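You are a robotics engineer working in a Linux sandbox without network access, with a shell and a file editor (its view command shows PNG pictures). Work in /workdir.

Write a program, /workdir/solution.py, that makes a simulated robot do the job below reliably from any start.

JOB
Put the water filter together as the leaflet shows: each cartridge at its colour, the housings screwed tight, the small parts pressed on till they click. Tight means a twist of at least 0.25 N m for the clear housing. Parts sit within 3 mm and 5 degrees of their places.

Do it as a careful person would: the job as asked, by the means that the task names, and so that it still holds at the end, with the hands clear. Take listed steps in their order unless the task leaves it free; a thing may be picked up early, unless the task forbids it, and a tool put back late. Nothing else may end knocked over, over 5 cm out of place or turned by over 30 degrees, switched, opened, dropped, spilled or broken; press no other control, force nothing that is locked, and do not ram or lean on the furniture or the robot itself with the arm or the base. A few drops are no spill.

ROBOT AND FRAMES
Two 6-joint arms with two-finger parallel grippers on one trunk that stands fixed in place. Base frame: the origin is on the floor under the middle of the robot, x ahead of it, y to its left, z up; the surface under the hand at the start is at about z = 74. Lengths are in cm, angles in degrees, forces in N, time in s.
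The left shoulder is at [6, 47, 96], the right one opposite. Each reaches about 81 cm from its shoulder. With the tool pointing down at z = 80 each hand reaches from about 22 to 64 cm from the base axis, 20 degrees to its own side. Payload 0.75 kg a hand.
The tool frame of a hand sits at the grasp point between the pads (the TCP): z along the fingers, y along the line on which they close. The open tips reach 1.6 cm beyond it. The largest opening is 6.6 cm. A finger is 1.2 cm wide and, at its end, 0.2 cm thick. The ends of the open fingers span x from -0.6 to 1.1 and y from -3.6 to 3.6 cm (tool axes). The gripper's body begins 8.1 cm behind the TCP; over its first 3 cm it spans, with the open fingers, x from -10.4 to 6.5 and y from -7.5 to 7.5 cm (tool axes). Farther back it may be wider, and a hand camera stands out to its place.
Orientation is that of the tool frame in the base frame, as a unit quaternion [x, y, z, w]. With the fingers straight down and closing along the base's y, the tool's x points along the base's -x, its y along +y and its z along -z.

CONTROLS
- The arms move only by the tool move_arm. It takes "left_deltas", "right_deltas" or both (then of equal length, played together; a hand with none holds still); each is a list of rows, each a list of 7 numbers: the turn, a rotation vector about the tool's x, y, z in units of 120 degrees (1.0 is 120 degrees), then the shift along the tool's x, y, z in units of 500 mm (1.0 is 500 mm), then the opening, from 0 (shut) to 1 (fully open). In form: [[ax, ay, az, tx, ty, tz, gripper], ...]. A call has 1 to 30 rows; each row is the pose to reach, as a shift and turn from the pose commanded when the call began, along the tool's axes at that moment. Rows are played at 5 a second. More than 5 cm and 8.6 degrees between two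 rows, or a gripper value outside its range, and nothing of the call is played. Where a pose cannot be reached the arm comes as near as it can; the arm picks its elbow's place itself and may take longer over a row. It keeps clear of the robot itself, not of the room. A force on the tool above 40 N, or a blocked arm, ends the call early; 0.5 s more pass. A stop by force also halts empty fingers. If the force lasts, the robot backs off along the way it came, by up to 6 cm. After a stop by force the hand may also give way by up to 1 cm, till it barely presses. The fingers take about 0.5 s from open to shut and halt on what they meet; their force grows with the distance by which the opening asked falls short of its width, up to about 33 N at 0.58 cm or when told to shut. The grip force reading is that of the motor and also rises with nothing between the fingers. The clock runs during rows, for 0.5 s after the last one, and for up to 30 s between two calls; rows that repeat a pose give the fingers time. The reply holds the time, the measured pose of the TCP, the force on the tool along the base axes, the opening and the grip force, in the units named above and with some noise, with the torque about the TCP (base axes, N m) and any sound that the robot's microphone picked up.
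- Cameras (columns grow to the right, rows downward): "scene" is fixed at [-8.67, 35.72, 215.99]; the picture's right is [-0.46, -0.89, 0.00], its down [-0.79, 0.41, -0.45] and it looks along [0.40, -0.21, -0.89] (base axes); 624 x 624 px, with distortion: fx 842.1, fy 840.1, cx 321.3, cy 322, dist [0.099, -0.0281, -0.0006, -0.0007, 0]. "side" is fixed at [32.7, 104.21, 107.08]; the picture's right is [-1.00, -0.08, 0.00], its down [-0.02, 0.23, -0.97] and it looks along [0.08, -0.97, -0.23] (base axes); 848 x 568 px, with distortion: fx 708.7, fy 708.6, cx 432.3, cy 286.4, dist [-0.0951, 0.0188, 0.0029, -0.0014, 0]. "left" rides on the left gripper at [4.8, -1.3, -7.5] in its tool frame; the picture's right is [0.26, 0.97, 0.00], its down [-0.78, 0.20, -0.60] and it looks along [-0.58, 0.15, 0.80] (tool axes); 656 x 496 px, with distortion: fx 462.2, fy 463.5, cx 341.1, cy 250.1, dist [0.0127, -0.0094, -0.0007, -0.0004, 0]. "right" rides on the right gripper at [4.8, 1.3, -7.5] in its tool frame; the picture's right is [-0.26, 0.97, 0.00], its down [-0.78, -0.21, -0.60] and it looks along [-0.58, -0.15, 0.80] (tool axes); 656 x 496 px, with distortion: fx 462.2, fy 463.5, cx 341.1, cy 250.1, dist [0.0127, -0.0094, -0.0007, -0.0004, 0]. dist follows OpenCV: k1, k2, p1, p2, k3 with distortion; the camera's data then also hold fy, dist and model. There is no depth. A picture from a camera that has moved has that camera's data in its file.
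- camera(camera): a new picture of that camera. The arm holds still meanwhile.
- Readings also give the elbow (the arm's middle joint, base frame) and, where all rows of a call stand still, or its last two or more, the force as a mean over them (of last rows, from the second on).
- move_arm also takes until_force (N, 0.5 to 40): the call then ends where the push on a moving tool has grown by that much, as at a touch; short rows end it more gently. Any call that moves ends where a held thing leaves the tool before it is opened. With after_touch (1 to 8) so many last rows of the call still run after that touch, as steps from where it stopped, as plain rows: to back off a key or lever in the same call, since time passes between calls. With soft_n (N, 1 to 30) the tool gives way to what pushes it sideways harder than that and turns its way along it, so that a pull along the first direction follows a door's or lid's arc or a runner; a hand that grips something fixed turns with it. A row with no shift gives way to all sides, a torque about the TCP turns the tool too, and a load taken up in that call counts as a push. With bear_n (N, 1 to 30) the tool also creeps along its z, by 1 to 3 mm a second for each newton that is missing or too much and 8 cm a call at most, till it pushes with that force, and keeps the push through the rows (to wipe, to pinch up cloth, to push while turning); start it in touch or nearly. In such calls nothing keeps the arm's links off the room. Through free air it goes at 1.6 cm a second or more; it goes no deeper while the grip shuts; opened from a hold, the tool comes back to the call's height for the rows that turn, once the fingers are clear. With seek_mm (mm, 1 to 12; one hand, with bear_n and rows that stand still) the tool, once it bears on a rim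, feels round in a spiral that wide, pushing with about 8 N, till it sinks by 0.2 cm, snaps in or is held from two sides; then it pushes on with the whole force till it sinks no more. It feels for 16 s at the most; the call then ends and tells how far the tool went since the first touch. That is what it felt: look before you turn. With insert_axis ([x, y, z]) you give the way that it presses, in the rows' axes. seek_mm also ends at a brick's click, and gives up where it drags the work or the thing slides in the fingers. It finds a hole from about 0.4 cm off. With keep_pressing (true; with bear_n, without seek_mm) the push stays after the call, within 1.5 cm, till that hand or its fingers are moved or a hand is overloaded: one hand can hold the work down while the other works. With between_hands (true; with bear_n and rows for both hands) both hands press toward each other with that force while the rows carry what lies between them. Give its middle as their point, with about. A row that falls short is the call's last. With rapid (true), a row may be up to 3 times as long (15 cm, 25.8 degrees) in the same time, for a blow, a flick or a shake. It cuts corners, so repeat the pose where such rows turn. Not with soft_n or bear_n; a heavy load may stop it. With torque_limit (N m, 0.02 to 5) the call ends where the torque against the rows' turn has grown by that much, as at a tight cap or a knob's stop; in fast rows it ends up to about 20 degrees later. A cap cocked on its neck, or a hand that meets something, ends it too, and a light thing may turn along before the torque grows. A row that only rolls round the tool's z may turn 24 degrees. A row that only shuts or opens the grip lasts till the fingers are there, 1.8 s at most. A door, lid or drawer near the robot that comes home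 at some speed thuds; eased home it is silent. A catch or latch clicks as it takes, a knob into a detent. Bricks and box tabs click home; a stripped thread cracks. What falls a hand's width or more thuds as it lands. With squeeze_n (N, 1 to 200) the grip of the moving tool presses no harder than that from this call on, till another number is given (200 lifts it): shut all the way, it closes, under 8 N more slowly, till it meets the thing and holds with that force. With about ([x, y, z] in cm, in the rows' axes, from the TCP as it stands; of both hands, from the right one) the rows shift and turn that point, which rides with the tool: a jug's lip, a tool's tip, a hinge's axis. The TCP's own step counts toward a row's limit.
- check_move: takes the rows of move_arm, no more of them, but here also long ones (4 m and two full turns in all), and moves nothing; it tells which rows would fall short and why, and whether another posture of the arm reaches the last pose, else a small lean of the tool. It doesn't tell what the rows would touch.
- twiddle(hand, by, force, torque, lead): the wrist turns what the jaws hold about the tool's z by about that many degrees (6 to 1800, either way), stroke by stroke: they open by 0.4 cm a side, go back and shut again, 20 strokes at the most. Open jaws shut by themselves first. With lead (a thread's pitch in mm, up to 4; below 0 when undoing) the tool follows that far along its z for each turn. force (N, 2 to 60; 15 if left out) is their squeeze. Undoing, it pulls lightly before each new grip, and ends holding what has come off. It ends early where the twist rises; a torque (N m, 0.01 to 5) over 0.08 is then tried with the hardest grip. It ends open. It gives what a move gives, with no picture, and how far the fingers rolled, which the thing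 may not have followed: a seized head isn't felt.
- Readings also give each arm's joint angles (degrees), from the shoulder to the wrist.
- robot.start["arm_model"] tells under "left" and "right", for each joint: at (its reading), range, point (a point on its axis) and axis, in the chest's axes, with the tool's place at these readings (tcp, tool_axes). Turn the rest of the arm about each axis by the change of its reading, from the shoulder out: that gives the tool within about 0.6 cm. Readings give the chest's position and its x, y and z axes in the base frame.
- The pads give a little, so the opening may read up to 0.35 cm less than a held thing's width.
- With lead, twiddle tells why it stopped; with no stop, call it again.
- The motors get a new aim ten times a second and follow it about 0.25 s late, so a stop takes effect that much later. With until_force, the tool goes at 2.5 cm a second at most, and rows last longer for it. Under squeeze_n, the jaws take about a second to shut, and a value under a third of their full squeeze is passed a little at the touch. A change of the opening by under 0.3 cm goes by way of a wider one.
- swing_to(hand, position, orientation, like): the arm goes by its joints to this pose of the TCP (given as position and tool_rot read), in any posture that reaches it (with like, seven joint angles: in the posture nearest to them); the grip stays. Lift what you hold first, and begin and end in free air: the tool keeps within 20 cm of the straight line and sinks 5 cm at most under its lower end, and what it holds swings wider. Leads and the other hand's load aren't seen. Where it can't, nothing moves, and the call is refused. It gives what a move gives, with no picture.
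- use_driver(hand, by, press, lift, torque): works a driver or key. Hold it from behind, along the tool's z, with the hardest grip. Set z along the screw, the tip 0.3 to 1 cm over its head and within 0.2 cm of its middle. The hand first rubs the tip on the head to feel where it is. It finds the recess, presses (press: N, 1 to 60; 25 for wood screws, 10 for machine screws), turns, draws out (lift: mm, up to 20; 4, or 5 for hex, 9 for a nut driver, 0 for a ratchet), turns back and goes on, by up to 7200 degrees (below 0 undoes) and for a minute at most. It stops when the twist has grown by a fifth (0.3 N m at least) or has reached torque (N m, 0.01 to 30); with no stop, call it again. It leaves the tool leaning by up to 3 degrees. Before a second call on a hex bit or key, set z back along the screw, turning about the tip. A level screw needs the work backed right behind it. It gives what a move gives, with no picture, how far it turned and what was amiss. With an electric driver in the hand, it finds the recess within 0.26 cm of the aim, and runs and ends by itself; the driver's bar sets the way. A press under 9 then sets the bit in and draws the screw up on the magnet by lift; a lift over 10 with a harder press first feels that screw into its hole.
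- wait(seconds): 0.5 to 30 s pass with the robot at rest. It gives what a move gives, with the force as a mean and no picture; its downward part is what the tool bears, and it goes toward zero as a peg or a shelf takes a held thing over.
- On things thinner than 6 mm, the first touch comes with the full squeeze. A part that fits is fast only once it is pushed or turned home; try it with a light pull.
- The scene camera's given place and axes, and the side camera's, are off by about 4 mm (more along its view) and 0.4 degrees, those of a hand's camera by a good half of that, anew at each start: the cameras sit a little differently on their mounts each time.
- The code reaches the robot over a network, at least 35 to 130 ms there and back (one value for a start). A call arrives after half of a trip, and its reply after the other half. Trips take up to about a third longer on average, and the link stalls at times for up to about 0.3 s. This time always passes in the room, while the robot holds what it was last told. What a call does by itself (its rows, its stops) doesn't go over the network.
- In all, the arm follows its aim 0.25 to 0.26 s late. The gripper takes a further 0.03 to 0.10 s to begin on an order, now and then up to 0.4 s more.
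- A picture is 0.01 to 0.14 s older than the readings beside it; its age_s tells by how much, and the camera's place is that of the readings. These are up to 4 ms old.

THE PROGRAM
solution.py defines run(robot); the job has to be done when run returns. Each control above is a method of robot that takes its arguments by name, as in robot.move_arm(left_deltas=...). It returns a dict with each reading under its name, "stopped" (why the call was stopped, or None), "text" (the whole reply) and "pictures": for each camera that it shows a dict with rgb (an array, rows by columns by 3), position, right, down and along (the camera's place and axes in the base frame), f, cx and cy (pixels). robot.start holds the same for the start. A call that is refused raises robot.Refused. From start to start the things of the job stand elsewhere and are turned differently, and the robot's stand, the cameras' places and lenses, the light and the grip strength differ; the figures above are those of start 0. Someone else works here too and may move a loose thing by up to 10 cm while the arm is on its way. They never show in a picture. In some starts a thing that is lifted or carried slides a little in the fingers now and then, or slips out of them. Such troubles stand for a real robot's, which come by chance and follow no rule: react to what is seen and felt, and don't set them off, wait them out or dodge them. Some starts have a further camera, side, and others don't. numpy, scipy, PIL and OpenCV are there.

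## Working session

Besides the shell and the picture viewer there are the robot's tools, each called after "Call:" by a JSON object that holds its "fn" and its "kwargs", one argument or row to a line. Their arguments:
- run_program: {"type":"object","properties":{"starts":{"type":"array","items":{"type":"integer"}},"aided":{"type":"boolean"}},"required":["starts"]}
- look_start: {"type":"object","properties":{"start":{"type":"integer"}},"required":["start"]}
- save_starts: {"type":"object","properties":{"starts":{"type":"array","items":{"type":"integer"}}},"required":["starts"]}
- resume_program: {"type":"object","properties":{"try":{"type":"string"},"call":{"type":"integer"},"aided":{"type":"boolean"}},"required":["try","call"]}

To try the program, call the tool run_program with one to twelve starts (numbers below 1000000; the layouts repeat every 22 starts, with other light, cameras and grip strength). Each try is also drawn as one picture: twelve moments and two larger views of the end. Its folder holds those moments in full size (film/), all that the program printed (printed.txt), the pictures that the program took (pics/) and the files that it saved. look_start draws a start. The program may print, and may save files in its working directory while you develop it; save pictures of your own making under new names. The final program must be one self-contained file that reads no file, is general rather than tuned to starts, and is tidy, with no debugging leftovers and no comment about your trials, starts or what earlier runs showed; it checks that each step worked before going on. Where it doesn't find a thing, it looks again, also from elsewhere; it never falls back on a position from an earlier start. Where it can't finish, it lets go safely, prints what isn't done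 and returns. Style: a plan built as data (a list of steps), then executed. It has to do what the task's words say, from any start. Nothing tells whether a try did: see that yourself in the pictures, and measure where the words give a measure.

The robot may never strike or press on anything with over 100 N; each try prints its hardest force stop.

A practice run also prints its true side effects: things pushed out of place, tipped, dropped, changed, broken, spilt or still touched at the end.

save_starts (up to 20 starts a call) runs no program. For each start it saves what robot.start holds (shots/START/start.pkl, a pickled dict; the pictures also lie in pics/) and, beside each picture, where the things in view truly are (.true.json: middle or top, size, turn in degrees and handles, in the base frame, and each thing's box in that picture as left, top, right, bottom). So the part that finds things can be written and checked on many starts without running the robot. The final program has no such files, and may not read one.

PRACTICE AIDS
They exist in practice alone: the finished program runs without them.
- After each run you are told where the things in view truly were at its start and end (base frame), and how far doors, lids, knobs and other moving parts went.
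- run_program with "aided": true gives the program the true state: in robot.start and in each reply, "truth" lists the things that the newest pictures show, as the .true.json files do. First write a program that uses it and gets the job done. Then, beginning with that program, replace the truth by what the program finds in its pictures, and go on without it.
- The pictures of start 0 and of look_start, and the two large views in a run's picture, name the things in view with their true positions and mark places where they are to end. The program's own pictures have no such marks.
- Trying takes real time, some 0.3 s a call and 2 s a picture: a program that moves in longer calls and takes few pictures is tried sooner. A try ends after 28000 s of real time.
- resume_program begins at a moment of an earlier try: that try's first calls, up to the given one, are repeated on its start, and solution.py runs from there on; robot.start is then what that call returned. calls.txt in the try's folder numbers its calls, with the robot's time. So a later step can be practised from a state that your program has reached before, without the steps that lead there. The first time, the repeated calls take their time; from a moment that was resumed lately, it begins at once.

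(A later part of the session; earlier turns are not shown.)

View /workdir/runs/035_start200/film.png

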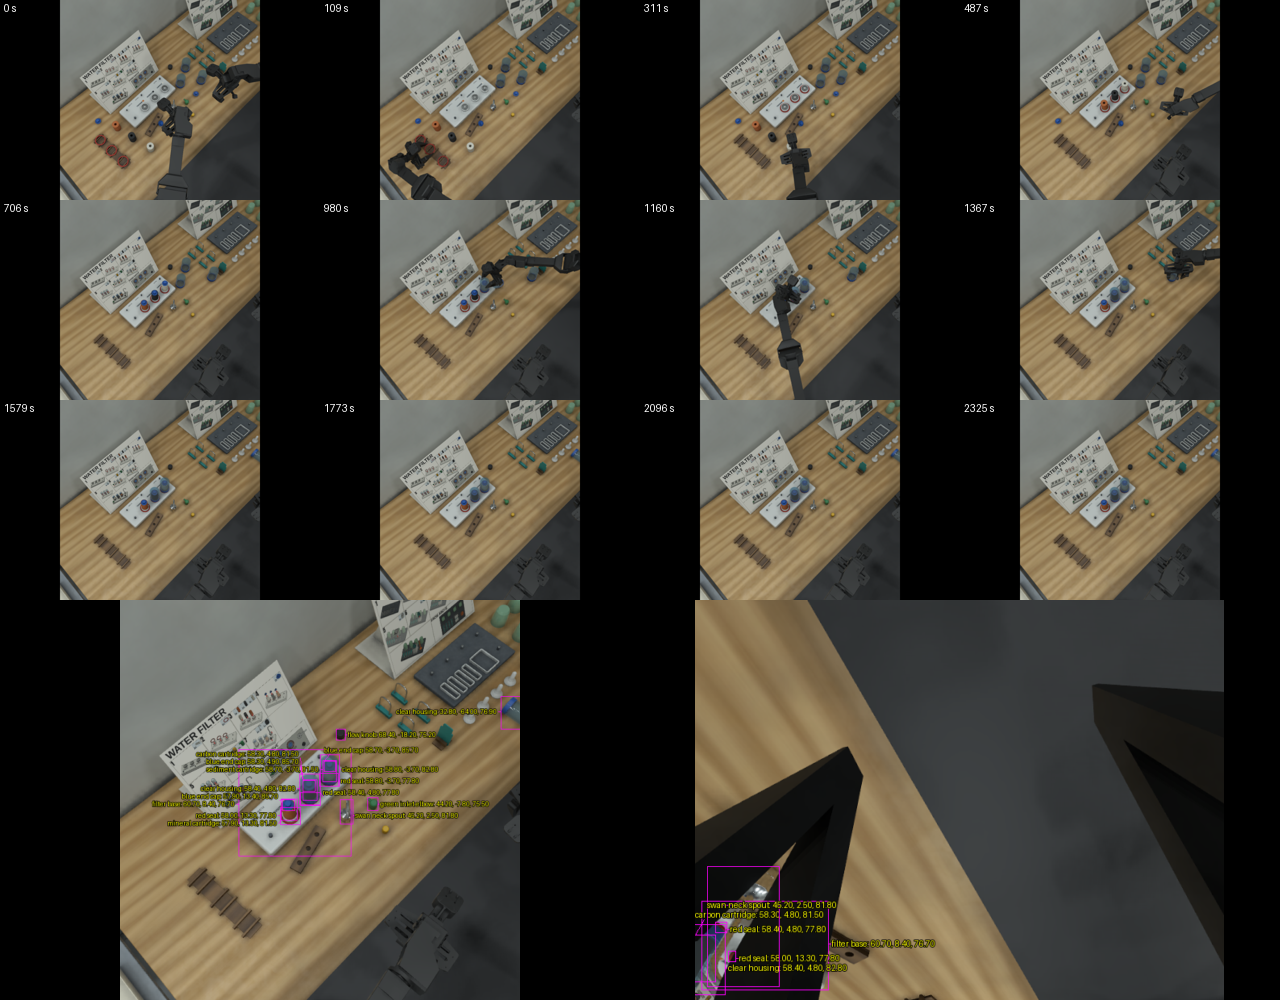

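```bash
cd /workdir && cat src/g_find.py src/h_room.py
```

```text
# ---------------------------------------------------------------- finding things

WORK_AREA = np.array([[20.0, -82.0], [86.0, 66.0]])


def table_spots(step, area=WORK_AREA, z=TABLE):
    half = (area[1] - area[0]) / 2
    return np.r_[area.mean(0), z] + grid((half[0], step), (half[1], step), (0, 1))


def beyond_base(base, points):
    """How far outside the base's outline the points lie."""
    return (np.abs((points - base[0]) @ base[1])[..., :2] - BASE_SIZE[:2] / 2).max(-1)


def white_of(views):
    """The colour in which these views show white, going by the table's wood."""
    spots, colours = table_spots(1.0, np.array([[24.0, -35.0], [55.0, 45.0]])), []
    for view in views:
        colours.append(view.sample(view.rgb, view.project(spots[visible(view, spots, NOTHING)])))
    colours = np.vstack(colours).astype(float) + 1
    warmth = np.log(colours[:, 0] / colours[:, 2])
    warm = colours[warmth > np.percentile(warmth, 35)]
    return np.median(warm[warm[:, 0] > 0.75 * np.percentile(warm[:, 0], 70)], 0) / WOOD


def find_base(view):
    """The rough pose of the white base in a view from above, for either way round."""
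    step, best = 0.5, (-np.inf,)
    spots = table_spots(step, np.array([[25.0, -50.0], [95.0, 50.0]]), TABLE + BASE_SIZE[2])
    white = view.likeness(COLOURS["white"], view.project(spots)).reshape(-1, int(100 / step) + 1)
    offsets = grid((22, step), (22, step))
    for yaw in range(0, 180, 3):
        beyond = (np.abs(offsets @ rot_z(yaw)[:2, :2]) - BASE_SIZE[:2] / 2).max(1)
        inside, round_ = beyond < 0, (beyond > 1.2) & (beyond < 3.5)
        kernel = (inside / inside.sum() - round_ / round_.sum()).reshape(int(44 / step) + 1, -1)
        score = cv2.filter2D(white, -1, kernel.astype(np.float32), borderType=cv2.BORDER_CONSTANT)
        best = max(best, (score.max(), yaw, score.argmax()))
    return [(spots[best[2]], rot_z(best[1] + turn)) for turn in (0, 180)]


def fit_base(shape, guesses, views, others, wide, rise=0.3):
    """The base's pose near one of the guesses that suits the views best, and how well it does."""
    found = []
    for (p, R), turn in itertools.product(guesses, np.arange(-2, 3) * wide):
        pose, shifts = (p, rot_z(turn) @ R), grid((wide, wide / 7), (wide, wide / 7), (0, 1))
        scores = sum(edge_scores(view, placed(shape, pose), others, shifts,
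                                 max(0.8, wide / 7 * view.focal[0] / norm(view.p - p) / 2)) for view in views)
        found.append((scores.max(), p + shifts[scores.argmax()], pose[1]))
    found.sort(key=lambda item: -item[0])
    return max((fit_shape(shape, item[1:], views, others, [0.3, 0.3, rise, 0.002, 0.002, 1.0], (8, 5, 3, 2))
                for item in found[:2]), key=lambda fit: fit[1])


def read_patches(base, views):
    """The cartridges' colours in the order of the sockets, from the patches printed beside them."""
    def match(colour, socket):
        spot = base[0] + base[1] @ [*np.add(socket, PATCH), 0]
        return sum(view.likeness(COLOURS[colour], view.project(spot + grid((0.3, 0.3), (0.3, 0.3), (0, 1)))).mean()
                   for view in views)

    colours = [colour for kind, colour in PARTS if kind == "cartridge"]
    return max(itertools.permutations(colours), key=lambda order: sum(map(match, order, SOCKETS)))


def find_leaflet(points, base):
    """The plane that holds most of the spots seen behind the base: its foot, its axes and its size."""
    points = points[(points[:, 2] > base[0][2] + 1.5) & (norm(points - base[0]) < 50)]
    trios = points[np.random.default_rng(0).integers(len(points), size=(300, 3))]
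    normals = unit(np.cross(trios[:, 1] - trios[:, 0], trios[:, 2] - trios[:, 0]))
    on = np.abs(np.einsum("tnk,tk->tn", points - trios[:, :1], normals)) < 0.3 * norm(normals)[:, None]
    points = points[on[on.sum(1).argmax()]]
    normal = np.linalg.svd(points - points.mean(0), full_matrices=False)[2][2]
    along = unit(np.cross(UP, normal * np.sign(normal[2])))
    R = np.c_[along, np.cross(normal * np.sign(normal[2]), along), normal * np.sign(normal[2])]
    low, high = np.percentile((points - points.mean(0)) @ R, [1, 99], axis=0)
    down = (points.mean(0)[2] - base[0][2] + BASE_SIZE[2]) / R[2, 1]
    foot = points.mean(0) + R @ [(low[0] + high[0]) / 2, -down, 0]
    return foot, R, (high[0] - low[0] + 7, high[1] + down + 3)


def lying(kind):
    """The turns in which a part can lie on its side, but for its direction."""
    pitches = {"seal": (), "end cap": (34, 126), "spout": (94,)}.get(kind, (90,))
    rolls = {"elbow": (-100, 180, 100), "spout": (-90, 90)}.get(kind, (0,))
    return [rot_y(pitch) @ rot_z(roll) for pitch in pitches for roll in rolls]


def stances(kind, toppled):
    """The turns in which a part can rest on the table: standing, and if need be also toppled."""
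    standing = [rot_z(yaw) for yaw in (range(0, 360, 15) if kind in POINTED else [0])]
    sideways = [rot_z(yaw) @ R for R in lying(kind) for yaw in range(0, 360, 10 if kind == "spout" else 15)]
    return standing + (sideways + [R @ rot_y(180) for R in standing if kind in FLAT_TOPPED]) * toppled


def part_scores(part, pose, views, others, shifts, step):
    """How well the part explains the views for each of many shifts that lie `step` apart."""
    tubes, total = placed(part.shape, pose), 0
    for view in views:
        blur = np.clip(0.45 * step * view.focal[0] / norm(view.p - pose[0]), 0.8, 6)
        edges = edge_scores(view, tubes, others, shifts, blur) * max(1, blur / 2) ** 0.7
        total += (np.maximum(edges, 0) + 0.1) * colour_scores(view, tubes, others, shifts, COLOURS[part.colour])
    return total / len(views)


def best_near(part, guesses, views, others, wide, rise=0.0):
    """The best score of the part within `wide` of one of the guesses, and its pose there."""
    step = max(wide / 6, 0.12)
    shifts, found = grid((wide, step), (wide, step), (rise, step)), []
    for p, R in guesses:
        scores = part_scores(part, (p, R), views, others, shifts, step)
        found.append((scores.max(), (p + shifts[scores.argmax()], R)))
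    return max(found, key=lambda item: item[0])


def fit_part(part, pose, views, others, spread, reaches):
    """As fit_shape does; a part that is not round is also spun about its axis to where its nozzle or neck shows."""
    pointing = norm(part.shape[:, 3:5]) > 1
    pose, share = fit_shape(part.shape[~pointing], pose, views, others, spread, reaches)
    if not pointing.any():
        return pose, share
    covers = np.vstack([others, placed(part.shape[~pointing], pose)])

    def clearness(spun):
        tubes = placed(part.shape[pointing], spun)
        return sum(edge_scores(view, tubes, covers, np.zeros((1, 3)), 1.2)[0] for view in views)

    spun = max(((pose[0], pose[1] @ rot_z(spin)) for spin in np.arange(0, 360, 1.5)), key=clearness)
    return fit_shape(part.shape, spun, views, others, spread, reaches[-3:])


def any_slant(part, centre, views, others):
    """The pose of any slant, with the part's middle near a spot, that suits the views best; and how well it does."""
    both_ends = part.kind in ("seal", "cartridge")
    turns = [rot_z(yaw) @ rot_y(pitch) for pitch in range(0, 91 if both_ends else 181, 18)
             for yaw in np.arange(0, 360, 18 / max(np.sin(np.radians(pitch)), 0.05))]
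    if part.kind == "spout":
        turns = [R @ rot_z(roll) for R in turns[::2] for roll in range(0, 360, 45)]

    def best(poses, wide, count):
        found = sorted((best_near(part, [pose], views, others, wide, wide) for pose in poses), key=lambda f: -f[0])
        return [pose for _, pose in found[:count]]

    poses = best([(centre - middle(part.shape, (np.zeros(3), R)), R) for R in turns], 3.0, 10)
    fits = [fit_part(part, pose, views, others, [0.4] * 3 + [8] * 3, (14, 10, 6, 4, 3, 2))
            for pose in best(poses, 0.9, 8)]
    (p, R), share = max(fits, key=lambda fit: fit[1] * best_near(part, [fit[0]], views, others, 0.15)[0])
    if both_ends and R[2, 2] < 0:
        p, R = upside_down(part.shape, (p, R))
    return (p, R), share


def held_pose(part, held, pad, views):
    """How a part lies in the fingers, and how well that suits the views. It may have slid from where it was,
    most likely downward, and turned about the pad."""
    (p, R), seal = held, part.kind == "seal"
    down = unit(-views[0].tool[1][2] * [1, 0, 1])
    slides = grid((0.9, 0.18), (2.2, 0.18)) + [0, 1.3]
    shifts = slides @ [np.cross([0, 1, 0], down), down]

    def likely(across, sunk, pitch):
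        return 1 / (1 + (across / 2.5) ** 2 + (np.minimum(sunk, 0) / 1.8) ** 2 + (pitch / 35) ** 2)

    def fit(pose, tilt):
        spread = [0.15, 0.15, 0.15, tilt, tilt, 3 if part.kind in POINTED else 0.01]
        change, share = fit_shape(part.shape, ORIGIN, views, NOTHING, spread, (10, 6, 4, 3, 2),
                                  [within(view.tool, pose) for view in views])
        return within(pose, change), share

    found = []
    for roll, pitch in itertools.product((-5, 0, 5) if seal else (0,), range(-45, 46, 3)):
        turn = rot_vec([roll, pitch, 0])
        pose = pad + turn @ (p - pad), turn @ R
        scores = likely(*slides.T, pitch) * sum(
            part_scores(part, within(view.tool, pose), [view], NOTHING, shifts @ view.tool[1].T, 0.2) for view in views)
        k = scores.argmax()
        found.append((scores[k], likely(*slides[k], pitch), (pose[0] + shifts[k], pose[1])))
    found.sort(key=lambda item: -item[0])
    chance, slid = max(((chance, fit(pose, 3)) for _, chance, pose in found[:6]), key=lambda f: f[0] * f[1][1])
    steady = fit(held, 0.01)
    return slid if chance * slid[1] > 1.12 * steady[1] + 0.02 else steady


def shown(part, pose, view, others):
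    """The share of the part that this view would show."""
    return visible(view, skin(placed(part.shape, pose)), others).mean()


def without_known(view, known):
    """The view with these points, and all large things, painted over as bare table."""
    size = int(9 * view.focal[0] / (view.p[2] - TABLE + 10))
    mask = cv2.morphologyEx((view.likeness(COLOURS["wood"]) < 0.4).astype(np.uint8), cv2.MORPH_OPEN,
                            cv2.getStructuringElement(cv2.MORPH_ELLIPSE, (size, size)))
    for pixel in view.project(known).round().astype(int):
        cv2.circle(mask, pixel.tolist(), size // 20, 1, -1)
    mask, view = cv2.dilate(mask, np.ones((3, 3)))[..., None] > 0, copy.copy(view)
    view.hues, view.grain = np.where(mask, COLOURS["wood"].mean(0), view.hues).astype(np.float32), view.grain * ~mask
    return view


def sightings(part, view, spots, turns):
    """Poses over the spots, which lie level, in which the part may rest, going by one view; with their scores."""
    mark = resting(part.shape, turns[0], (0, 0), 0)
    mark = mark[0] + mark[1] @ [part.shape[0, 7] + 0.25, 0, part.shape[0, 5] * 0.9]
    like = view.likeness(COLOURS[part.colour]) * view.clear
    spots = spots[view.sample(cv2.dilate(like, np.ones((5, 5))), view.project(spots + mark)) > 0.5]
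    tiles, found = np.unique(spots[:, :2] // 14, axis=0, return_inverse=True)[1], []
    for tile in np.unique(tiles):
        here = spots[tiles == tile]
        centre = here.mean(0)
        poses = [resting(part.shape, R, centre, centre[2]) for R in turns]
        scores = np.array([part_scores(part, pose, [view], NOTHING, here - centre, 0.35)
                           * (0.94 + 0.06 * pose[1][2, 2]) for pose in poses])
        best, turn = scores.max(0), scores.argmax(0)
        while best.max() > 0.15:
            k = best.argmax()
            found.append((best[k], (poses[turn[k]][0] + here[k] - centre, turns[turn[k]])))
            best[norm(here - here[k]) < 3] = 0
    return found


# ---------------------------------------------------------------- the room

PLATFORM = [9, 0, 83] + grid((8, 2), (58, 2), (0, 1))  # the top of what the arms stand on


def shell(tubes, step=0.8):
    """Points all over the outside of tubes."""
    points = [np.zeros((0, 3))]
    for tube in tubes:
        a, b, outer = tube[:3], tube[3:6], tube[6]
        ring = outer * circle(unit(b - a), int(4 + 6.3 * outer / step))
        points += [centre + ring for centre in np.linspace(a, b, 2 + int(norm(b - a) / step))]
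        points += [end + ring[::2] / 2 for end in (a, b) if not tube[7]]
    return np.vstack(points)


def patches(spots, least):
    """Those of the spots that lie together with at least so many others."""
    tree = cKDTree(spots)
    patch = connected_components(tree.sparse_distance_matrix(tree, 0.7, output_type="coo_matrix"))[1]
    return spots[np.bincount(patch)[patch] >= least]


def arm_tubes(arm):
    """Tubes that cover an arm in a picture."""
    p, R, points, _ = chain(arm.hand, arm.q + arm.offset)
    gripper = [((0, 0, -23), (0, 0, 0), 4), ((0, -8, -9.5), (0, 8, -9.5), 3.5), ((7, 0, -10), (-12, 0, -12), 3)]
    links = [(points[0] - 20 * UP, points[0], 8), (points[0], points[2], 5), (points[2], points[3], 5)]
    links += [(p + R @ a, p + R @ b, radius) for a, b, radius in gripper]
    return np.array([[*a, *b, radius, 0, 0, 1] for a, b, radius in links])


class Room:
    """What is known of the table: the base, the parts on and round it, and the things that must stay put."""

    def __init__(self, base, leaflet):
        self.base, self.leaflet, self.floor = base, leaflet, base[0][2] - BASE_SIZE[2]
        self.parts = [Part(*kind) for kind in PARTS]
        foot, R, (width, length) = leaflet
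        sheet = foot + (grid((width / 2, 1.2), (length / 2, 1.2), (0, 1)) + [0, length / 2, 0]) @ R.T
        self.fixed = np.vstack([sheet, PLATFORM])

    def loose(self):
        return [part for part in self.parts if part.pose is not None]

    def put(self, part, pose, strayed=False):
        """Notes where a loose part is; what was taken for something tall at that spot was the part itself."""
        part.pose, part.strayed = pose, strayed
        self.fixed = self.fixed[cKDTree(shell(placed(part.shape, pose))[:, :2]).query(self.fixed[:, :2])[0] > 0.7]

    def astray(self, part):
        """Whether a loose part is toppled, or on or against the base."""
        return bool(part.pose[1][2, 2] < 0.999 or beyond_base(self.base, part.pose[0]) < part.shape[:, 6].max())

    def filter_shape(self, without=()):
        """The base with the parts fitted so far, in its own frame."""
        return np.vstack([BASE_SHAPE] + [placed(part.shape, part.seat)
                                         for part in self.parts if part.seat and part not in without])

    def loose_tubes(self, without=()):
        return np.vstack([NOTHING] + [placed(part.shape, part.pose) for part in self.loose() if part not in without])

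    def tubes(self, without=()):
        return np.vstack([placed(self.filter_shape(without), self.base), self.loose_tubes(without)])

    def points(self, without=()):
        """Points on everything that stands on the table; loose parts get a margin."""
        tubes = np.vstack([placed(self.filter_shape(without), self.base),
                           self.loose_tubes(without) + 0.25 * np.eye(10)[6]])
        box = grid(*[(half, half / round(half / 0.9)) for half in BASE_SIZE / 2])
        box = box[(np.abs(box[:, :2]) > BASE_SIZE[:2] / 2 - 0.1).any(1) | (box[:, 2] > BASE_SIZE[2] / 2 - 0.1)]
        return np.vstack([self.fixed, self.base[0] + (box - UP * BASE_SIZE[2] / 2) @ self.base[1].T, shell(tubes)])

    def seat(self, step):
        """The pose on the base in which the part of a step is let go; an end cap goes by its cartridge."""
        under = [part.seat for part in self.parts
                 if step.kind == "end cap" and part.kind == "cartridge" and part.seat and part.step.at == step.at]
        foot = under[0] if under else (np.r_[step.at, 0], np.eye(3))
        return foot[0] + SEATS[step.kind].leave * foot[1][:, 2], rot_z(step.yaw)

    def open_table(self, step, margin):
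        """Spots of the table, less those under the base or the leaflet or within `margin` of them."""
        spots, (foot, R, (width, _)) = table_spots(step, z=self.floor), self.leaflet
        local = (spots - foot) @ R
        covered = (np.abs(local[:, 0]) < width / 2 + margin) & (local[:, 2] < margin)
        return spots[~covered & (beyond_base(self.base, spots) > margin)]

    def search(self, part, view, witnesses, others, toppled=False):
        """The most likely resting pose of a part and its score: sought in one view, judged also by the others."""
        table = self.open_table(0.35, 0.5)
        floors = [table + UP * RACK_HEIGHT * (part.kind == "seal" and not toppled)]
        if toppled:
            floors.append(self.base[0] + grid(*[(half, 0.35) for half in BASE_SIZE[:2] / 2], (0, 1)) @ self.base[1].T)
        taken = cKDTree(shell(self.tubes([part]))[:, :2])
        clutter = cKDTree(self.fixed[self.fixed[:, 2] > self.floor + 3, :2])
        others, found = np.vstack([others, self.tubes([part])]), []
        if part.colour == "chrome":
            view = without_known(view, shell(others))
        for spots in floors:
            spots = spots[(reach_to(spots) < 81) & (toppled | (spots[:, 0] > 23) & (np.abs(spots[:, 1]) < 58))]
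            for spot in part.missed_at:
                spots = spots[norm((spots - spot)[:, :2]) > 2.7]
            found += sightings(part, view, spots[taken.query(spots[:, :2])[0] > 0.7], stances(part.kind, toppled))
        judged = [(0.0, None)]
        for score, pose in sorted(found, key=lambda item: -item[0])[:8]:
            share = shown(part, pose, view, others)
            if score < 0.6 * judged[0][0] or self.overlaps(part, pose) or share < 0.2:
                continue
            score *= share ** (2 if part.colour == "chrome" else 0.5)
            seen = [v for v in witnesses if shown(part, pose, v, others) > 0.45]
            if len(seen) > 1:
                seen = sorted(seen, key=lambda v: norm(v.p - pose[0]))[:5]
                yaws = {"elbow": range(0, 360, 20), "spout": (-15, 0, 15)}.get(part.kind, [0])
                second, better = best_near(part, [(pose[0], rot_z(yaw) @ pose[1]) for yaw in yaws], seen, others, 1.0)
                score, pose = (score + second) / 2, better if second > 0.2 else pose
            elif witnesses:
                score *= 0.65
            judged.append((score * (0.5 if clutter.query(middle(part.shape, pose)[:2])[0] < 0.7 else 1), pose))
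            judged.sort(key=lambda item: -item[0])
        return judged[0]

    def presence(self, part, view, covers, least):
        """How much of a loose part's colour a view shows at its place; 1 if less than this share is in sight."""
        others, shifts = np.vstack([covers, self.tubes([part])]), grid((0.6, 0.3), (0.6, 0.3), (0, 1))
        if shown(part, part.pose, view, others) < least:
            return 1.0
        return colour_scores(view, placed(part.shape, part.pose), others, shifts, COLOURS[part.colour]).max()

    def gone(self, view, covers):
        return [part for part in self.loose() if self.presence(part, view, covers, 0.6) < 0.3]

    def base_has_moved(self, view, covers):
        """Whether the view shows the table where the rim of the base should be."""
        rim = grid((16.5, 0.75), (6, 0.75), (0, 1))
        rim = self.base[0] + rim[(np.abs(rim[:, :2]) > [16.4, 5.9]).any(1)] @ self.base[1].T
        rim = rim[visible(view, rim, np.vstack([covers, self.tubes()]))]
        return int((view.likeness(COLOURS["wood"], view.project(rim)) > 0.5).sum()) > 8 if len(rim) else False

    def overlaps(self, part, pose):
        """Whether the part would share its place with another one."""
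        own = placed(part.shape, pose)
        return any(norm((middle(part.shape, pose) - middle(other.shape, other.pose))[:2])
                   < 0.8 * (own[:, 6].max() + other.shape[:, 6].max()) for other in self.loose() if other is not part)

    def map_clutter(self, view, arms, witnesses):
        """Marks what else stands on the table, from a view from above in which tubes cover the arms:
        brown things are low, and other spots where no view shows wood are taken to be tall."""
        spots, solid = self.open_table(0.6, 1.0), self.tubes()
        solid[:, 6:] = solid[:, 6:] * [1, 0, 0, 0] + [0.6, 0, 0, 1]
        solid[:, 2] -= 0.5
        over_base = spots + (view.p - spots) * BASE_SIZE[2] / (view.p[2] - self.floor)
        spots = spots[visible(view, spots, np.vstack([solid, arms])) & (beyond_base(self.base, over_base) > 0.8)]
        pixels = view.project(spots + 0.7 * UP)
        wood = sum(v.sample(cv2.erode(v.likeness(COLOURS["wood"]) * v.clear, np.ones((3, 3))), v.project(spots)) > 0.5
                   for v in witnesses)
        low = spots[view.likeness(COLOURS["brown"], pixels) > 0.5]
        tall = spots[(view.sample(view.hues, pixels)[:, 0] < 0.07) & (wood < 2)]
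        low, tall = patches(low, 40), patches(tall, 4)
        columns = np.unique(tall[:, :2].round(), axis=0) @ np.eye(2, 3) + UP * self.floor
        ribs = shell(self.rack_ribs())
        low[:, 2] += np.where(cKDTree(np.vstack([ribs, PLATFORM])).query(low)[0] < 4, 0.5, 0.95)
        self.fixed = np.vstack([self.fixed, ribs, low]
                               + [columns + UP * z for z in np.linspace(0.5, CLUTTER_HEIGHT, 8)])

    def rack_ribs(self):
        """The ribs on which the seals lie; they run across the row of seals."""
        seals = np.array([part.pose[0] for part in self.loose() if part.kind == "seal"])
        if len(seals) < 2:
            return NOTHING
        along = np.linalg.svd((seals - seals.mean(0)) * [1, 1, 0])[2][0]
        return np.array([[*middle_ - 3.8 * np.cross(UP, along), *middle_ + 3.8 * np.cross(UP, along), 0.25, 0, 0, 1]
                         for seal in seals for middle_ in seal - 0.25 * UP + np.outer([-1.5, 1.5], along)])
```

```bash
cd /workdir && cat src/c_view.py src/e_shape.py; cat dev/ck.py dev/wv.py dev/hook.py dev/py; ls runs/035_start200 | grep -v -E '^(v|w)[0-9]' | head -50
```

```text
# ---------------------------------------------------------------- pictures

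class View:
    """A picture, its lens and the pose of its camera."""

    def __init__(self, picture):
        self.rgb = picture["rgb"]
        self.focal = np.array([picture["f"], picture.get("fy", picture["f"])])
        self.centre = np.array([picture["cx"], picture["cy"]])
        self.dist = np.array(picture.get("dist", np.zeros(5)), float)
        self.p = np.array(picture["position"], float)
        u, _, vt = np.linalg.svd(np.array([picture["right"], picture["down"], picture["along"]]).T)
        self.R = u @ vt
        self.size = np.array(self.rgb.shape[1::-1])
        self.clear = np.ones(self.rgb.shape[:2], np.float32)  # 0 where the fingers hide the room
        self.white = np.full(3, np.percentile(self.rgb, 97))

    def project(self, points):
        c = (np.asarray(points) - self.p) @ self.R
        xy = np.clip(c[..., :2] / np.maximum(c[..., 2:], 0.05), -1.6, 1.6)
        x, y, r = xy[..., 0], xy[..., 1], (xy ** 2).sum(-1)
        k1, k2, p1, p2, _ = self.dist
        s = 1 + k1 * r + k2 * r * r
        bent = np.stack([x * s + 2 * p1 * x * y + p2 * (r + 2 * x * x),
                         y * s + p1 * (r + 2 * y * y) + 2 * p2 * x * y], -1)
        return bent * self.focal + self.centre

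    def slopes(self, pixels):
        K = np.array([[self.focal[0], 0, self.centre[0]], [0, self.focal[1], self.centre[1]], [0, 0, 1]])
        return cv2.undistortPoints(np.asarray(pixels, float).reshape(-1, 1, 2), K, self.dist).reshape(-1, 2)

    def sample(self, image, pixels):
        """The image's values at these pixels; zero outside it."""
        flat = np.asarray(pixels, np.float32).reshape(-1, 2)
        padded = np.resize(flat, (len(flat) // 500 + 1, 500, 2))
        values = cv2.remap(image, padded, None, cv2.INTER_LINEAR)
        return values.reshape(-1, *image.shape[2:])[:len(flat)].reshape(*pixels.shape[:-1], *image.shape[2:])

    def tones(self):
        """The picture with the white of the filter's base as 1."""
        return cv2.GaussianBlur((self.rgb / self.white).astype(np.float32), (0, 0), 0.7)

    def hues(self):
        """For each pixel the logarithms of red to green, of blue to green and of the brightness."""
        r, g, b = np.log(self.tones + 0.02).transpose(2, 0, 1)
        return np.dstack([r - g, b - g, np.maximum(np.maximum(r, g), b)])

    def tints(self):
        return cv2.GaussianBlur(self.hues[..., :2] * 2.5, (0, 0), 0.8)

    def grain(self):
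        """For each pixel how clear an edge runs through it, as a vector at twice the angle of its normal."""
        gx, gy = (cv2.Sobel(self.tones, cv2.CV_32F, k, 1 - k, scale=1 / 8) for k in (1, 0))
        xx, xy, yy = (gx * gx).sum(2), (gx * gy).sum(2), (gy * gy).sum(2)
        return np.dstack([xx - yy, 2 * xy]) * (self.clear / (xx + yy + 0.015 ** 2))[..., None]

    def likeness(self, colour, pixels=None):
        """How much like a colour (its hues from and to) the pixels are, from 0 to 1."""
        hues = self.hues if pixels is None else self.sample(self.hues, pixels)
        beyond = np.maximum(np.maximum(colour[0] - hues, hues - colour[1]), 0) / [0.05, 0.06, 0.2]
        return np.exp(-0.5 * (beyond ** 2).sum(-1)).astype(np.float32)

    def normals(self, points, tangents):
        """Pixels of points on edges, and the directions across those edges."""
        pixels = self.project(points)
        t = self.project(points + 0.01 * tangents) - pixels
        return pixels, t[:, ::-1] * [1, -1] / (norm(t)[:, None] + 1e-9)

    def edges(self, pixels, across, reach, image, masked=True):
        """How far along `across` the best edge lies from each pixel, and how clear it is (0 to 1)."""
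        steps = np.arange(-reach - 1.5, reach + 1.6, 0.5)
        spots = pixels[:, None] + across[:, None] * steps[:, None]
        profile = self.sample(image, spots)
        change = norm(profile[:, 4:] - profile[:, :-4])
        peak = (change[:, 1:-1] >= change[:, :-2]) & (change[:, 1:-1] > change[:, 2:])
        worth = peak * np.sqrt(change[:, 1:-1]) * np.exp(-0.7 * (steps[3:-3] / reach) ** 2)
        rows, best = np.arange(len(pixels)), worth.argmax(1)
        a, b, c = (change[rows, best + k] for k in range(3))
        found = steps[3:-3][best] + 0.25 * (a - c) / np.minimum(a - 2 * b + c, -1e-6) * peak[rows, best]
        seen = self.sample(self.clear if masked else np.ones_like(self.clear), spots).min(1) > 0.99
        return found, peak[rows, best] * seen * np.clip(b / 0.08 - 0.25, 0, 1)


def refine(misses, weights, x, home, spread, scale, rounds=3):
    """Robust least squares: the misses are in pixels; x stays within about `spread` of `home`."""
    for _ in range(rounds):
        r = misses(x)
        J = np.array([(misses(x + 1e-3 * e) - r) / 1e-3 for e in np.eye(len(x))]).T
        w = weights / (1 + (r / scale) ** 2) ** 2
        information = J.T @ (J * w[:, None]) + np.diag(1 / spread ** 2)
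        x = x - np.linalg.solve(information, J.T @ (w * r) + (x - home) / spread ** 2)
    return x, information


# ---------------------------------------------------------------- shapes in pictures
# A shape is a list of tubes, a row each: one end (3), the other end (3), outer radius, inner radius,
# whether its ends show as edges, and whether it hides what is behind it.

def upright(low, high, outer, inner=0.0, at=(0.0, 0.0), ends=True, opaque=True):
    return [*at, low, *at, high, outer, inner, ends, opaque]


def push_fit(high, outer, hole):
    """The body of a part that goes on a post: it has a hole below and a seam all round."""
    return [upright(1.385, high, outer), upright(0, 1.335, outer, hole)]


def placed(tubes, pose):
    p, R = pose
    return np.c_[p + tubes[:, :3] @ R.T, p + tubes[:, 3:6] @ R.T, tubes[:, 6:]]


def within(frame, pose):
    """A pose given in a frame, in that frame's parent."""
    return frame[0] + frame[1] @ pose[0], frame[1] @ pose[1]


def relative(frame, pose):
    return frame[1].T @ (pose[0] - frame[0]), frame[1].T @ pose[1]


def differ(a, b, shift, turn):
    """Whether two poses lie farther apart than this."""
    return bool(norm(a[0] - b[0]) > shift or norm(turn_of(a[1] @ b[1].T)) > turn)


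def tool_for(pose, held):
    """The pose of the tool that gives a held part this pose."""
    R = pose[1] @ held[1].T
    return pose[0] - R @ held[0], R


def unit(v):
    return v / (norm(v)[..., None] + 1e-12)


def circle(axis, count):
    """Unit vectors round an axis."""
    first = unit(np.cross(axis, [0.21, 0.97, 0.11]))
    a = np.linspace(0, 2 * np.pi, count, endpoint=False)[:, None]
    return np.cos(a) * first + np.sin(a) * np.cross(axis, first)


def grid(*ranges):
    """All combinations of values about zero, for ranges given as (half their width, step)."""
    marks = [np.arange(-int(half / step + 1e-6), int(half / step + 1e-6) + 1) * step for half, step in ranges]
    return np.stack(np.meshgrid(*marks, indexing="ij"), -1).reshape(-1, len(ranges))


def hidden(points, eye, tubes, skin=0.02):
    """Which points lie behind or in a tube as seen from the eye."""
    tubes = tubes[tubes[:, 9] > 0]
    axis, length = unit(tubes[:, 3:6] - tubes[:, :3]), norm(tubes[:, 3:6] - tubes[:, :3])
    start, way = points[:, None] - tubes[:, :3], (eye - points)[:, None]
    s_along, w_along = (start * axis).sum(-1), (way * axis).sum(-1) + 1e-9
    start, way = start - s_along[..., None] * axis, way - w_along[..., None] * axis
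    ends = np.array([skin - s_along, length - skin - s_along]) / w_along
    speed = (way ** 2).sum(-1) + 1e-9
    nearest = -(start * way).sum(-1) / speed
    gap = ((start + nearest[..., None] * way) ** 2).sum(-1)
    outer, inner = (np.sqrt(np.maximum(r ** 2 - gap, 0) / speed)
                    for r in (tubes[:, 6] - skin, (tubes[:, 7] + skin) * (tubes[:, 7] > 0)))
    enter = np.maximum(np.maximum(ends.min(0), nearest - outer), 0)
    leave = np.minimum(np.minimum(ends.max(0), nearest + outer), 1)
    return ((leave > enter) & ((enter < nearest - inner) | (leave > nearest + inner))).any(1)


def visible(view, points, tubes):
    seen = ((points - view.p) @ view.R[:, 2] > 2) & (view.sample(view.clear, view.project(points)) > 0.99)
    for some in np.array_split(np.flatnonzero(seen), 1 + seen.sum() // 1500):
        seen[some] = ~hidden(points[some], view.p, tubes)
    return seen


def outline(view, tubes, others, spacing=7):
    """Points on the edges of tubes that the view can see, and the edges' directions there."""
    points, tangents = [np.zeros((0, 3))], [np.zeros((0, 3))]
    for tube in tubes:
        a, b, outer, inner = tube[:3], tube[3:6], tube[6], tube[7]
        axis, to_eye = unit(b - a), view.p - (a + b) / 2
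        per_cm = view.focal[0] / norm(to_eye) / spacing
        for radius in (outer, inner)[:int(tube[8]) * (1 + (inner > 0))]:
            round_ = circle(axis, int(np.clip(6.3 * radius * per_cm, 10, 48)))
            if not tube[9]:  # of a clear tube only the contour of the top shows
                round_ = round_[(round_ @ (view.p - b) > radius) != (axis @ (view.p - b) > 0)]
            for end in (a, b) if tube[9] else (b,):
                points.append(end + radius * round_)
                tangents.append(np.cross(axis, round_))
        flat = to_eye - axis * (to_eye @ axis)
        if norm(flat) > outer * 1.05:
            lean = outer / norm(flat)
            count = int(np.clip(norm(b - a) * per_cm, 1, 16))
            spine = a + (b - a) * (np.arange(count)[:, None] + 0.5) / count
            for side in (-1, 1):
                points.append(spine + outer * (lean * unit(flat) + side * np.sqrt(1 - lean ** 2)
                                               * np.cross(axis, unit(flat))))
                tangents.append(np.tile(axis, (count, 1)))
    points, tangents = np.vstack(points), np.vstack(tangents)
    seen = visible(view, points, np.vstack([tubes, others]))
    return points[seen], tangents[seen]


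def skin(tubes, inset=0.0):
    """Points spread over the outside of tubes, or that far inside them."""
    points = []
    for tube in tubes:
        a, b, outer, inner = tube[:3], tube[3:6], tube[6], tube[7]
        round_ = circle(unit(b - a), int(np.clip(6 * outer, 5, 14)))
        count = int(np.ceil(norm(b - a) / 1.5))
        radius = max(outer - inset, (outer + inner) / 2)
        points += [a + (b - a) * (k + 0.5) / count + radius * round_ for k in range(count)]
        points += [end + (outer + inner) / 2 * round_[::2] for end in (a, b)]
    return np.vstack(points)


def edge_scores(view, tubes, others, shifts, blur):
    """How well the edges of the tubes lie on edges of the picture, for each of many shifts."""
    points, tangents = outline(view, tubes, others, 2.5 * blur)
    if len(points) < 5:
        return np.zeros(len(shifts))
    across = view.normals(points, tangents)[1]
    doubled = np.c_[across[:, 0] ** 2 - across[:, 1] ** 2, 2 * across[:, 0] * across[:, 1]]
    every = len(points) // 120 + 1
    pixels = view.project(points[::every] + shifts[:, None])
    low = np.clip(pixels.min((0, 1)).astype(int) - 12, 0, view.size - 2)
    high = np.clip(pixels.max((0, 1)).astype(int) + 12, low + 2, view.size)
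    grain = cv2.GaussianBlur(view.grain[low[1]:high[1], low[0]:high[0]], (0, 0), blur)
    return (view.sample(grain, pixels - low) * doubled[::every]).sum((1, 2)) / (pixels.shape[1] + 4)


def colour_scores(view, tubes, others, shifts, colour):
    """How much of the tubes has their colour in the picture, for each of many shifts; 0.5 where none shows."""
    points = skin(tubes, 0.2)
    points = points[visible(view, points, others)]
    points = points[::len(points) // 30 + 1]
    if len(points) < 3:
        return np.full(len(shifts), 0.5)
    return view.likeness(colour, view.project(points + shifts[:, None])).mean(1)


def fit_shape(tubes, pose, views, others, spread, reaches=(5, 3, 2), frames=None):
    """Adjusts a shape's pose to the edges in the views; also tells which share of its edge points fits.
    With frames, the pose is in a frame that stood elsewhere in each view, such as a tool's.
    A shape that is mostly clear goes by its tint alone."""
    x, spread, tinted = np.zeros(6), np.array(spread, float), tubes[:, 9].mean() < 0.3
    frames = frames or [ORIGIN] * len(views)
    for reach in reaches:
        marks = []
        for view, frame in zip(views, frames):
            p, R = within(frame, moved_by(pose, x))
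            points, tangents = outline(view, placed(tubes, (p, R)), others)
            if len(points):
                pixels, across = view.normals(points, tangents)
                found, weights = view.edges(pixels, across, reach, view.tints if tinted else view.tones)
                marks.append((view, frame, (points - p) @ R, pixels + across * found[:, None], across, weights))
        if not marks:
            return pose, 0.0

        def misses(x):
            return np.concatenate([((view.project(p + points @ R.T) - pixels) * across).sum(1)
                                   for view, frame, points, pixels, across, _ in marks
                                   for p, R in [within(frame, moved_by(pose, x))]])

        weights = np.concatenate([mark[-1] for mark in marks])
        x, _ = refine(misses, weights * 0.3, x, np.zeros(6), spread, reach * 0.6)
    return moved_by(pose, x), float((weights * (np.abs(misses(x)) < 1.2)).sum() / (len(weights) + 12))
import sys,glob,re; sys.path.insert(0,'/workdir/dev')
import all as A
from all import *
def ck(run,n=None):
    d=glob.glob(f'/workdir/runs/{run}')[0]; ns=sorted(int(f.split('_')[-1][:-4]) for f in glob.glob(d+'/ck_*.pkl')); k=max(x for x in ns if n is None or x<=n)
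    class U(pickle.Unpickler):
        def persistent_load(s,i): return None
    f=U(open(f'{d}/ck_{k}.pkl','rb')).load()[0]
    for p in f.room.parts:
        p.shape=SHAPES[p.kind]
        if not hasattr(p,'strayed'): p.strayed=False; p.missed_at=[]; p.snags=0.
    return f
def log(run): return open(f'/workdir/runs/{run}/log.txt').read().split('\n')
def ws(run): return sorted(int(f[-8:-4]) for f in glob.glob(f'/workdir/runs/{run}/w*.pkl'))
# usage: wv.py run cols scale n...  raw views of a run as one sheet (the last one up to n)
import sys,pickle,cv2,glob,numpy as np
run,cols,sc=sys.argv[1],int(sys.argv[2]),float(sys.argv[3]); ims=[]; N=sorted(int(f[-8:-4]) for f in glob.glob(f'/workdir/runs/{run}/w*.pkl'))
for n in sys.argv[4:]:
    n=max(k for k in N if k<=int(n)); d=pickle.load(open(f'/workdir/runs/{run}/w{n:04d}.pkl','rb')); im=cv2.imdecode(d['png'],1)[::-1,::-1,::-1]
    im=np.clip((im/np.percentile(im,99))**.7*245,0,255).astype(np.uint8)
    im=cv2.resize(im,(int(656*sc),int(496*sc)),interpolation=cv2.INTER_AREA); cv2.putText(im,str(n),(5,15),0,.5,(0,0,255),1); ims.append(im)
while len(ims)%cols: ims.append(ims[0]*0)
cv2.imwrite('/workdir/pics/s.png',np.vstack([np.hstack(ims[i:i+cols]) for i in range(0,len(ims),cols)]))
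# development only: logs every call of the robot
import pickle,time,glob,io,os,numpy as np
_f=open('log.txt','w'); T0=time.time()
np.set_printoptions(precision=2,suppress=True,linewidth=220)
def say(*a): print(*a,file=_f,flush=True)
class Spy:
    def __init__(s,r): s._r=r; s.start=r.start; s.Refused=r.Refused; s.n=0; s.t=r.start.get('time_s',0); s.last=r.start; s.truth=r.start.get('truth'); s.out=open('calls.pkl','wb'); s.keep('start',{},r.start)
    def keep(s,name,kw,o):
        pickle.dump((name,kw,{k:({c:{a:b for a,b in d.items() if a!='rgb'} for c,d in v.items()} if k=='pictures' else v) for k,v in o.items()}),s.out); s.out.flush()
    def __getattr__(s,name):
        f=getattr(s._r,name)
        def g(**kw):
            o=f(**kw); s.n+=1; s.keep(name,kw,o); s.t=o.get('time_s',s.t); s.last=o; s.truth=o.get('truth',s.truth)
            extra=[l for l in o['text'].split('\n') if not l.startswith(('left_','right_','chest','time_s','truth')) and 'joints allow' not in l]
            if extra and name!='camera': say(f'   [{s.n} t={s.t}]',' | '.join(extra)[:400])
            return o
        return g
class _P(pickle.Pickler):
    def persistent_id(s,o): return 'robot' if isinstance(o,Spy) else None
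def checkpoint(robot,state,name=''):
    with open(f'ck_{robot.n}.pkl','wb') as f: _P(f).dump(state)
    say(f'== checkpoint {robot.n} t={robot.t} real={time.time()-T0:.0f} {name}')
def restore(robot,run,n):
    class U(pickle.Unpickler):
        def persistent_load(s,i): return robot
    robot.n=n
    return U(open(f'/workdir/runs/{run}/ck_{n}.pkl','rb')).load()
#!/bin/bash
OMP_NUM_THREADS=1 OPENBLAS_NUM_THREADS=1 PYTHONPATH=/workdir/dev:$PYTHONPATH exec python "$@"
calls.pkl
calls.txt
ck_1063.pkl
ck_108.pkl
ck_146.pkl
ck_179.pkl
ck_211.pkl
ck_243.pkl
ck_273.pkl
ck_332.pkl
ck_368.pkl
ck_404.pkl
ck_44.pkl
ck_567.pkl
ck_740.pkl
film
film.png
log.txt
pics
printed.txt
solution.py
```

```bash
cd /workdir && ls runs/035_start200/pics/*.png | awk -F/ '{print $NF}' | sort -n | awk -F_ '$1>780' | tr '\n' ' '; python - <<'E'
import glob,cv2,numpy as np,os
fs=sorted(glob.glob('runs/035_start200/pics/*.png'),key=lambda f:int(os.path.basename(f).split('_')[0]))
fs=[f for f in fs if 933<int(os.path.basename(f).split('_')[0])<=960 or int(os.path.basename(f).split('_')[0]) in (787,788)]
ims=[]
for f in fs:
    a=cv2.imread(f); a=cv2.resize(a,(440,333)); cv2.putText(a,os.path.basename(f),(5,20),0,.6,(0,0,255),2); ims.append(a)
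while len(ims)%4: ims.append(ims[0]*0)
cv2.imwrite('pics/s.png',np.vstack([np.hstack(ims[i:i+4]) for i in range(0,len(ims),4)]))
E
```

```text
782_left.png 784_left.png 789_right.png 791_right.png 792_scene.png 795_right.png 800_right.png 803_right.png 806_scene.png 807_right.png 816_left.png 817_scene.png 820_left.png 823_left.png 826_left.png 833_scene.png 836_right.png 838_right.png 843_scene.png 845_right.png 847_right.png 852_scene.png 854_right.png 856_right.png 861_scene.png 863_right.png 865_right.png 870_scene.png 872_right.png 874_right.png 879_scene.png 881_right.png 883_right.png 888_scene.png 890_right.png 892_right.png 897_scene.png 899_right.png 901_right.png 906_scene.png 908_right.png 910_right.png 915_scene.png 917_left.png 919_left.png 921_left.png 923_left.png 925_left.png 927_left.png 929_left.png 931_left.png 936_right.png 938_right.png 940_right.png 942_right.png 944_right.png 946_right.png 948_right.png 950_right.png 955_left.png 957_left.png 959_left.png 961_left.png 963_left.png 965_left.png 967_left.png 969_left.png 971_left.png 973_left.png 975_left.png 977_left.png 982_right.png 984_right.png 986_right.png 988_right.png 990_right.png 992_right.png 994_right.png 996_right.png 998_right.png 1000_right.png 1002_right.png 1004_right.png 1008_right.png 1010_right.png 1016_scene.png 1018_left.png 1020_left.png 1022_left.png 1024_left.png 1026_left.png 1028_left.png 1030_left.png 1032_left.png 1037_right.png 1039_right.png 1041_right.png 1043_right.png 1045_right.png 1047_right.png 1049_right.png 1051_right.png 1056_left.png 1058_left.png 1060_left.png 1062_left.png 1064_left.png 1066_left.png 1068_left.png 1070_left.png 1072_left.png 1074_left.png 1076_left.png 1078_left.png 1083_right.png 1085_right.png 1087_right.png 1089_right.png 1091_right.png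 1093_right.png 1095_right.png 1097_right.png 1099_right.png 1101_right.png 1103_right.png 1105_right.png 1109_right.png 1111_right.png 
```

View /workdir/pics/s.png

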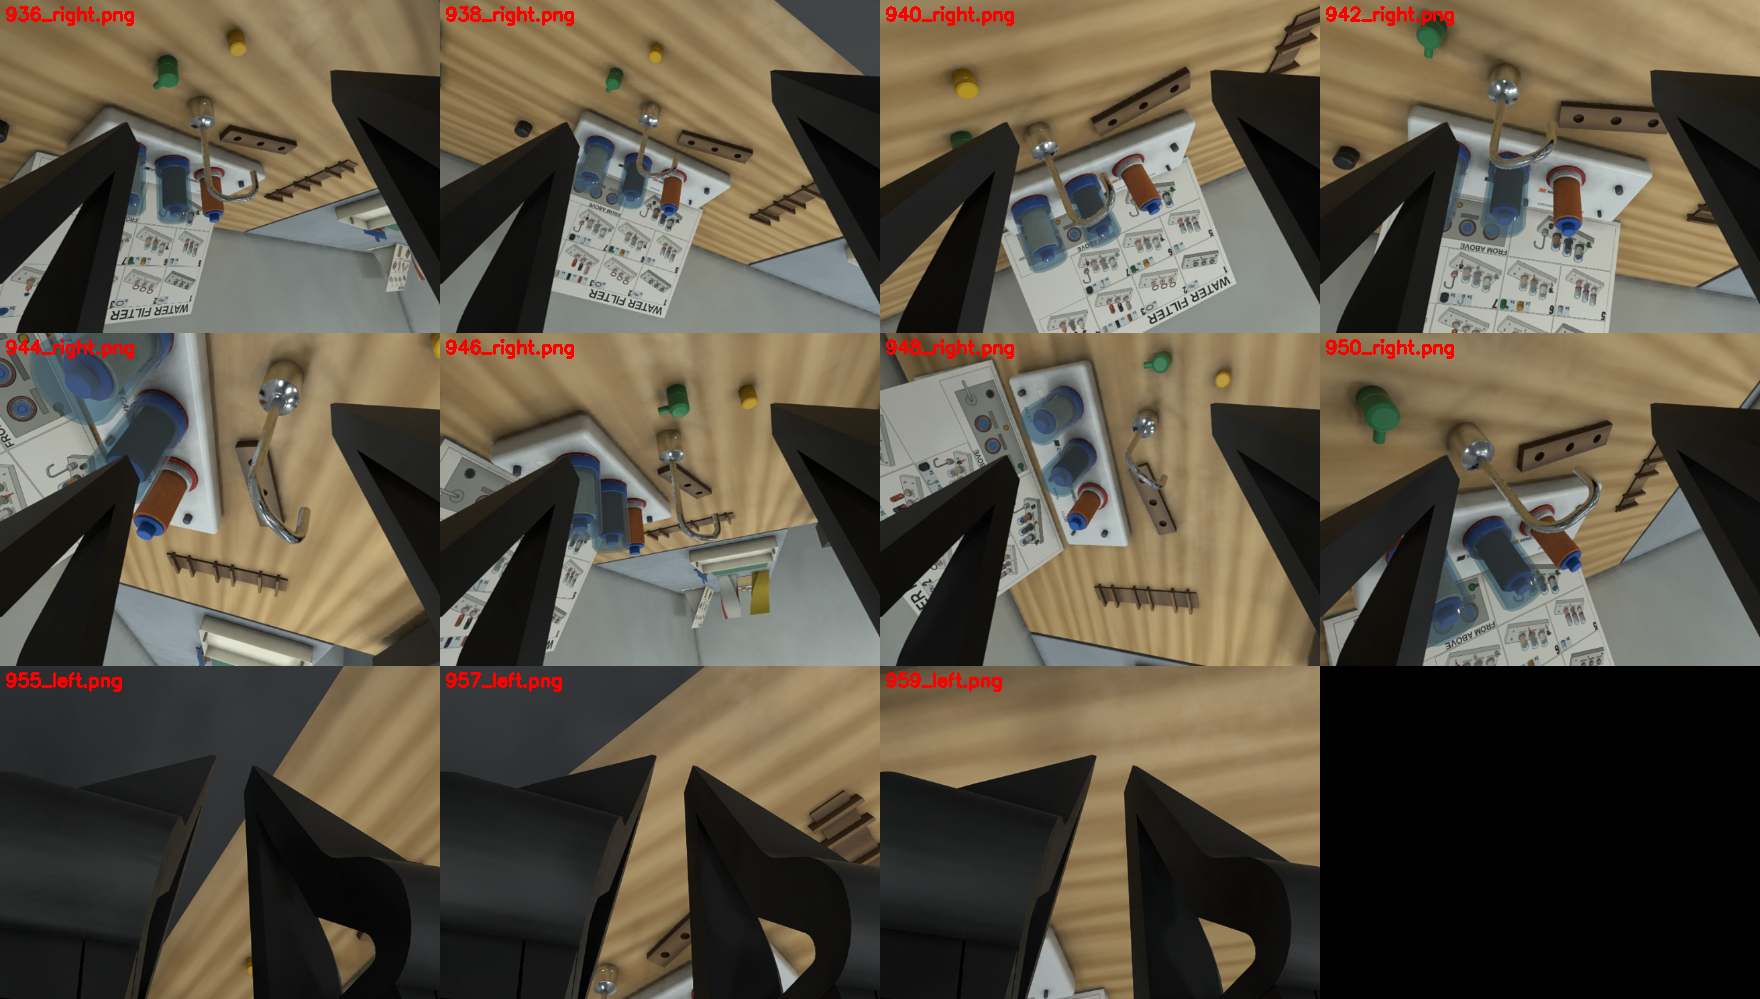

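```bash
cd /workdir && python - <<'E'
import glob,cv2,numpy as np,os
fs=sorted(glob.glob('runs/035_start200/pics/*.png'),key=lambda f:int(os.path.basename(f).split('_')[0]))
fs=[f for f in fs if 982<=int(os.path.basename(f).split('_')[0])<=1010 or int(os.path.basename(f).split('_')[0]) in (833,838)]
ims=[]
for f in fs:
    a=cv2.imread(f); a=cv2.resize(a,(440,333)); cv2.putText(a,os.path.basename(f),(5,20),0,.6,(0,0,255),2); ims.append(a)
while len(ims)%4: ims.append(ims[0]*0)
cv2.imwrite('pics/s.png',np.vstack([np.hstack(ims[i:i+4]) for i in range(0,len(ims),4)]))
E
```

```text
(no output)
```

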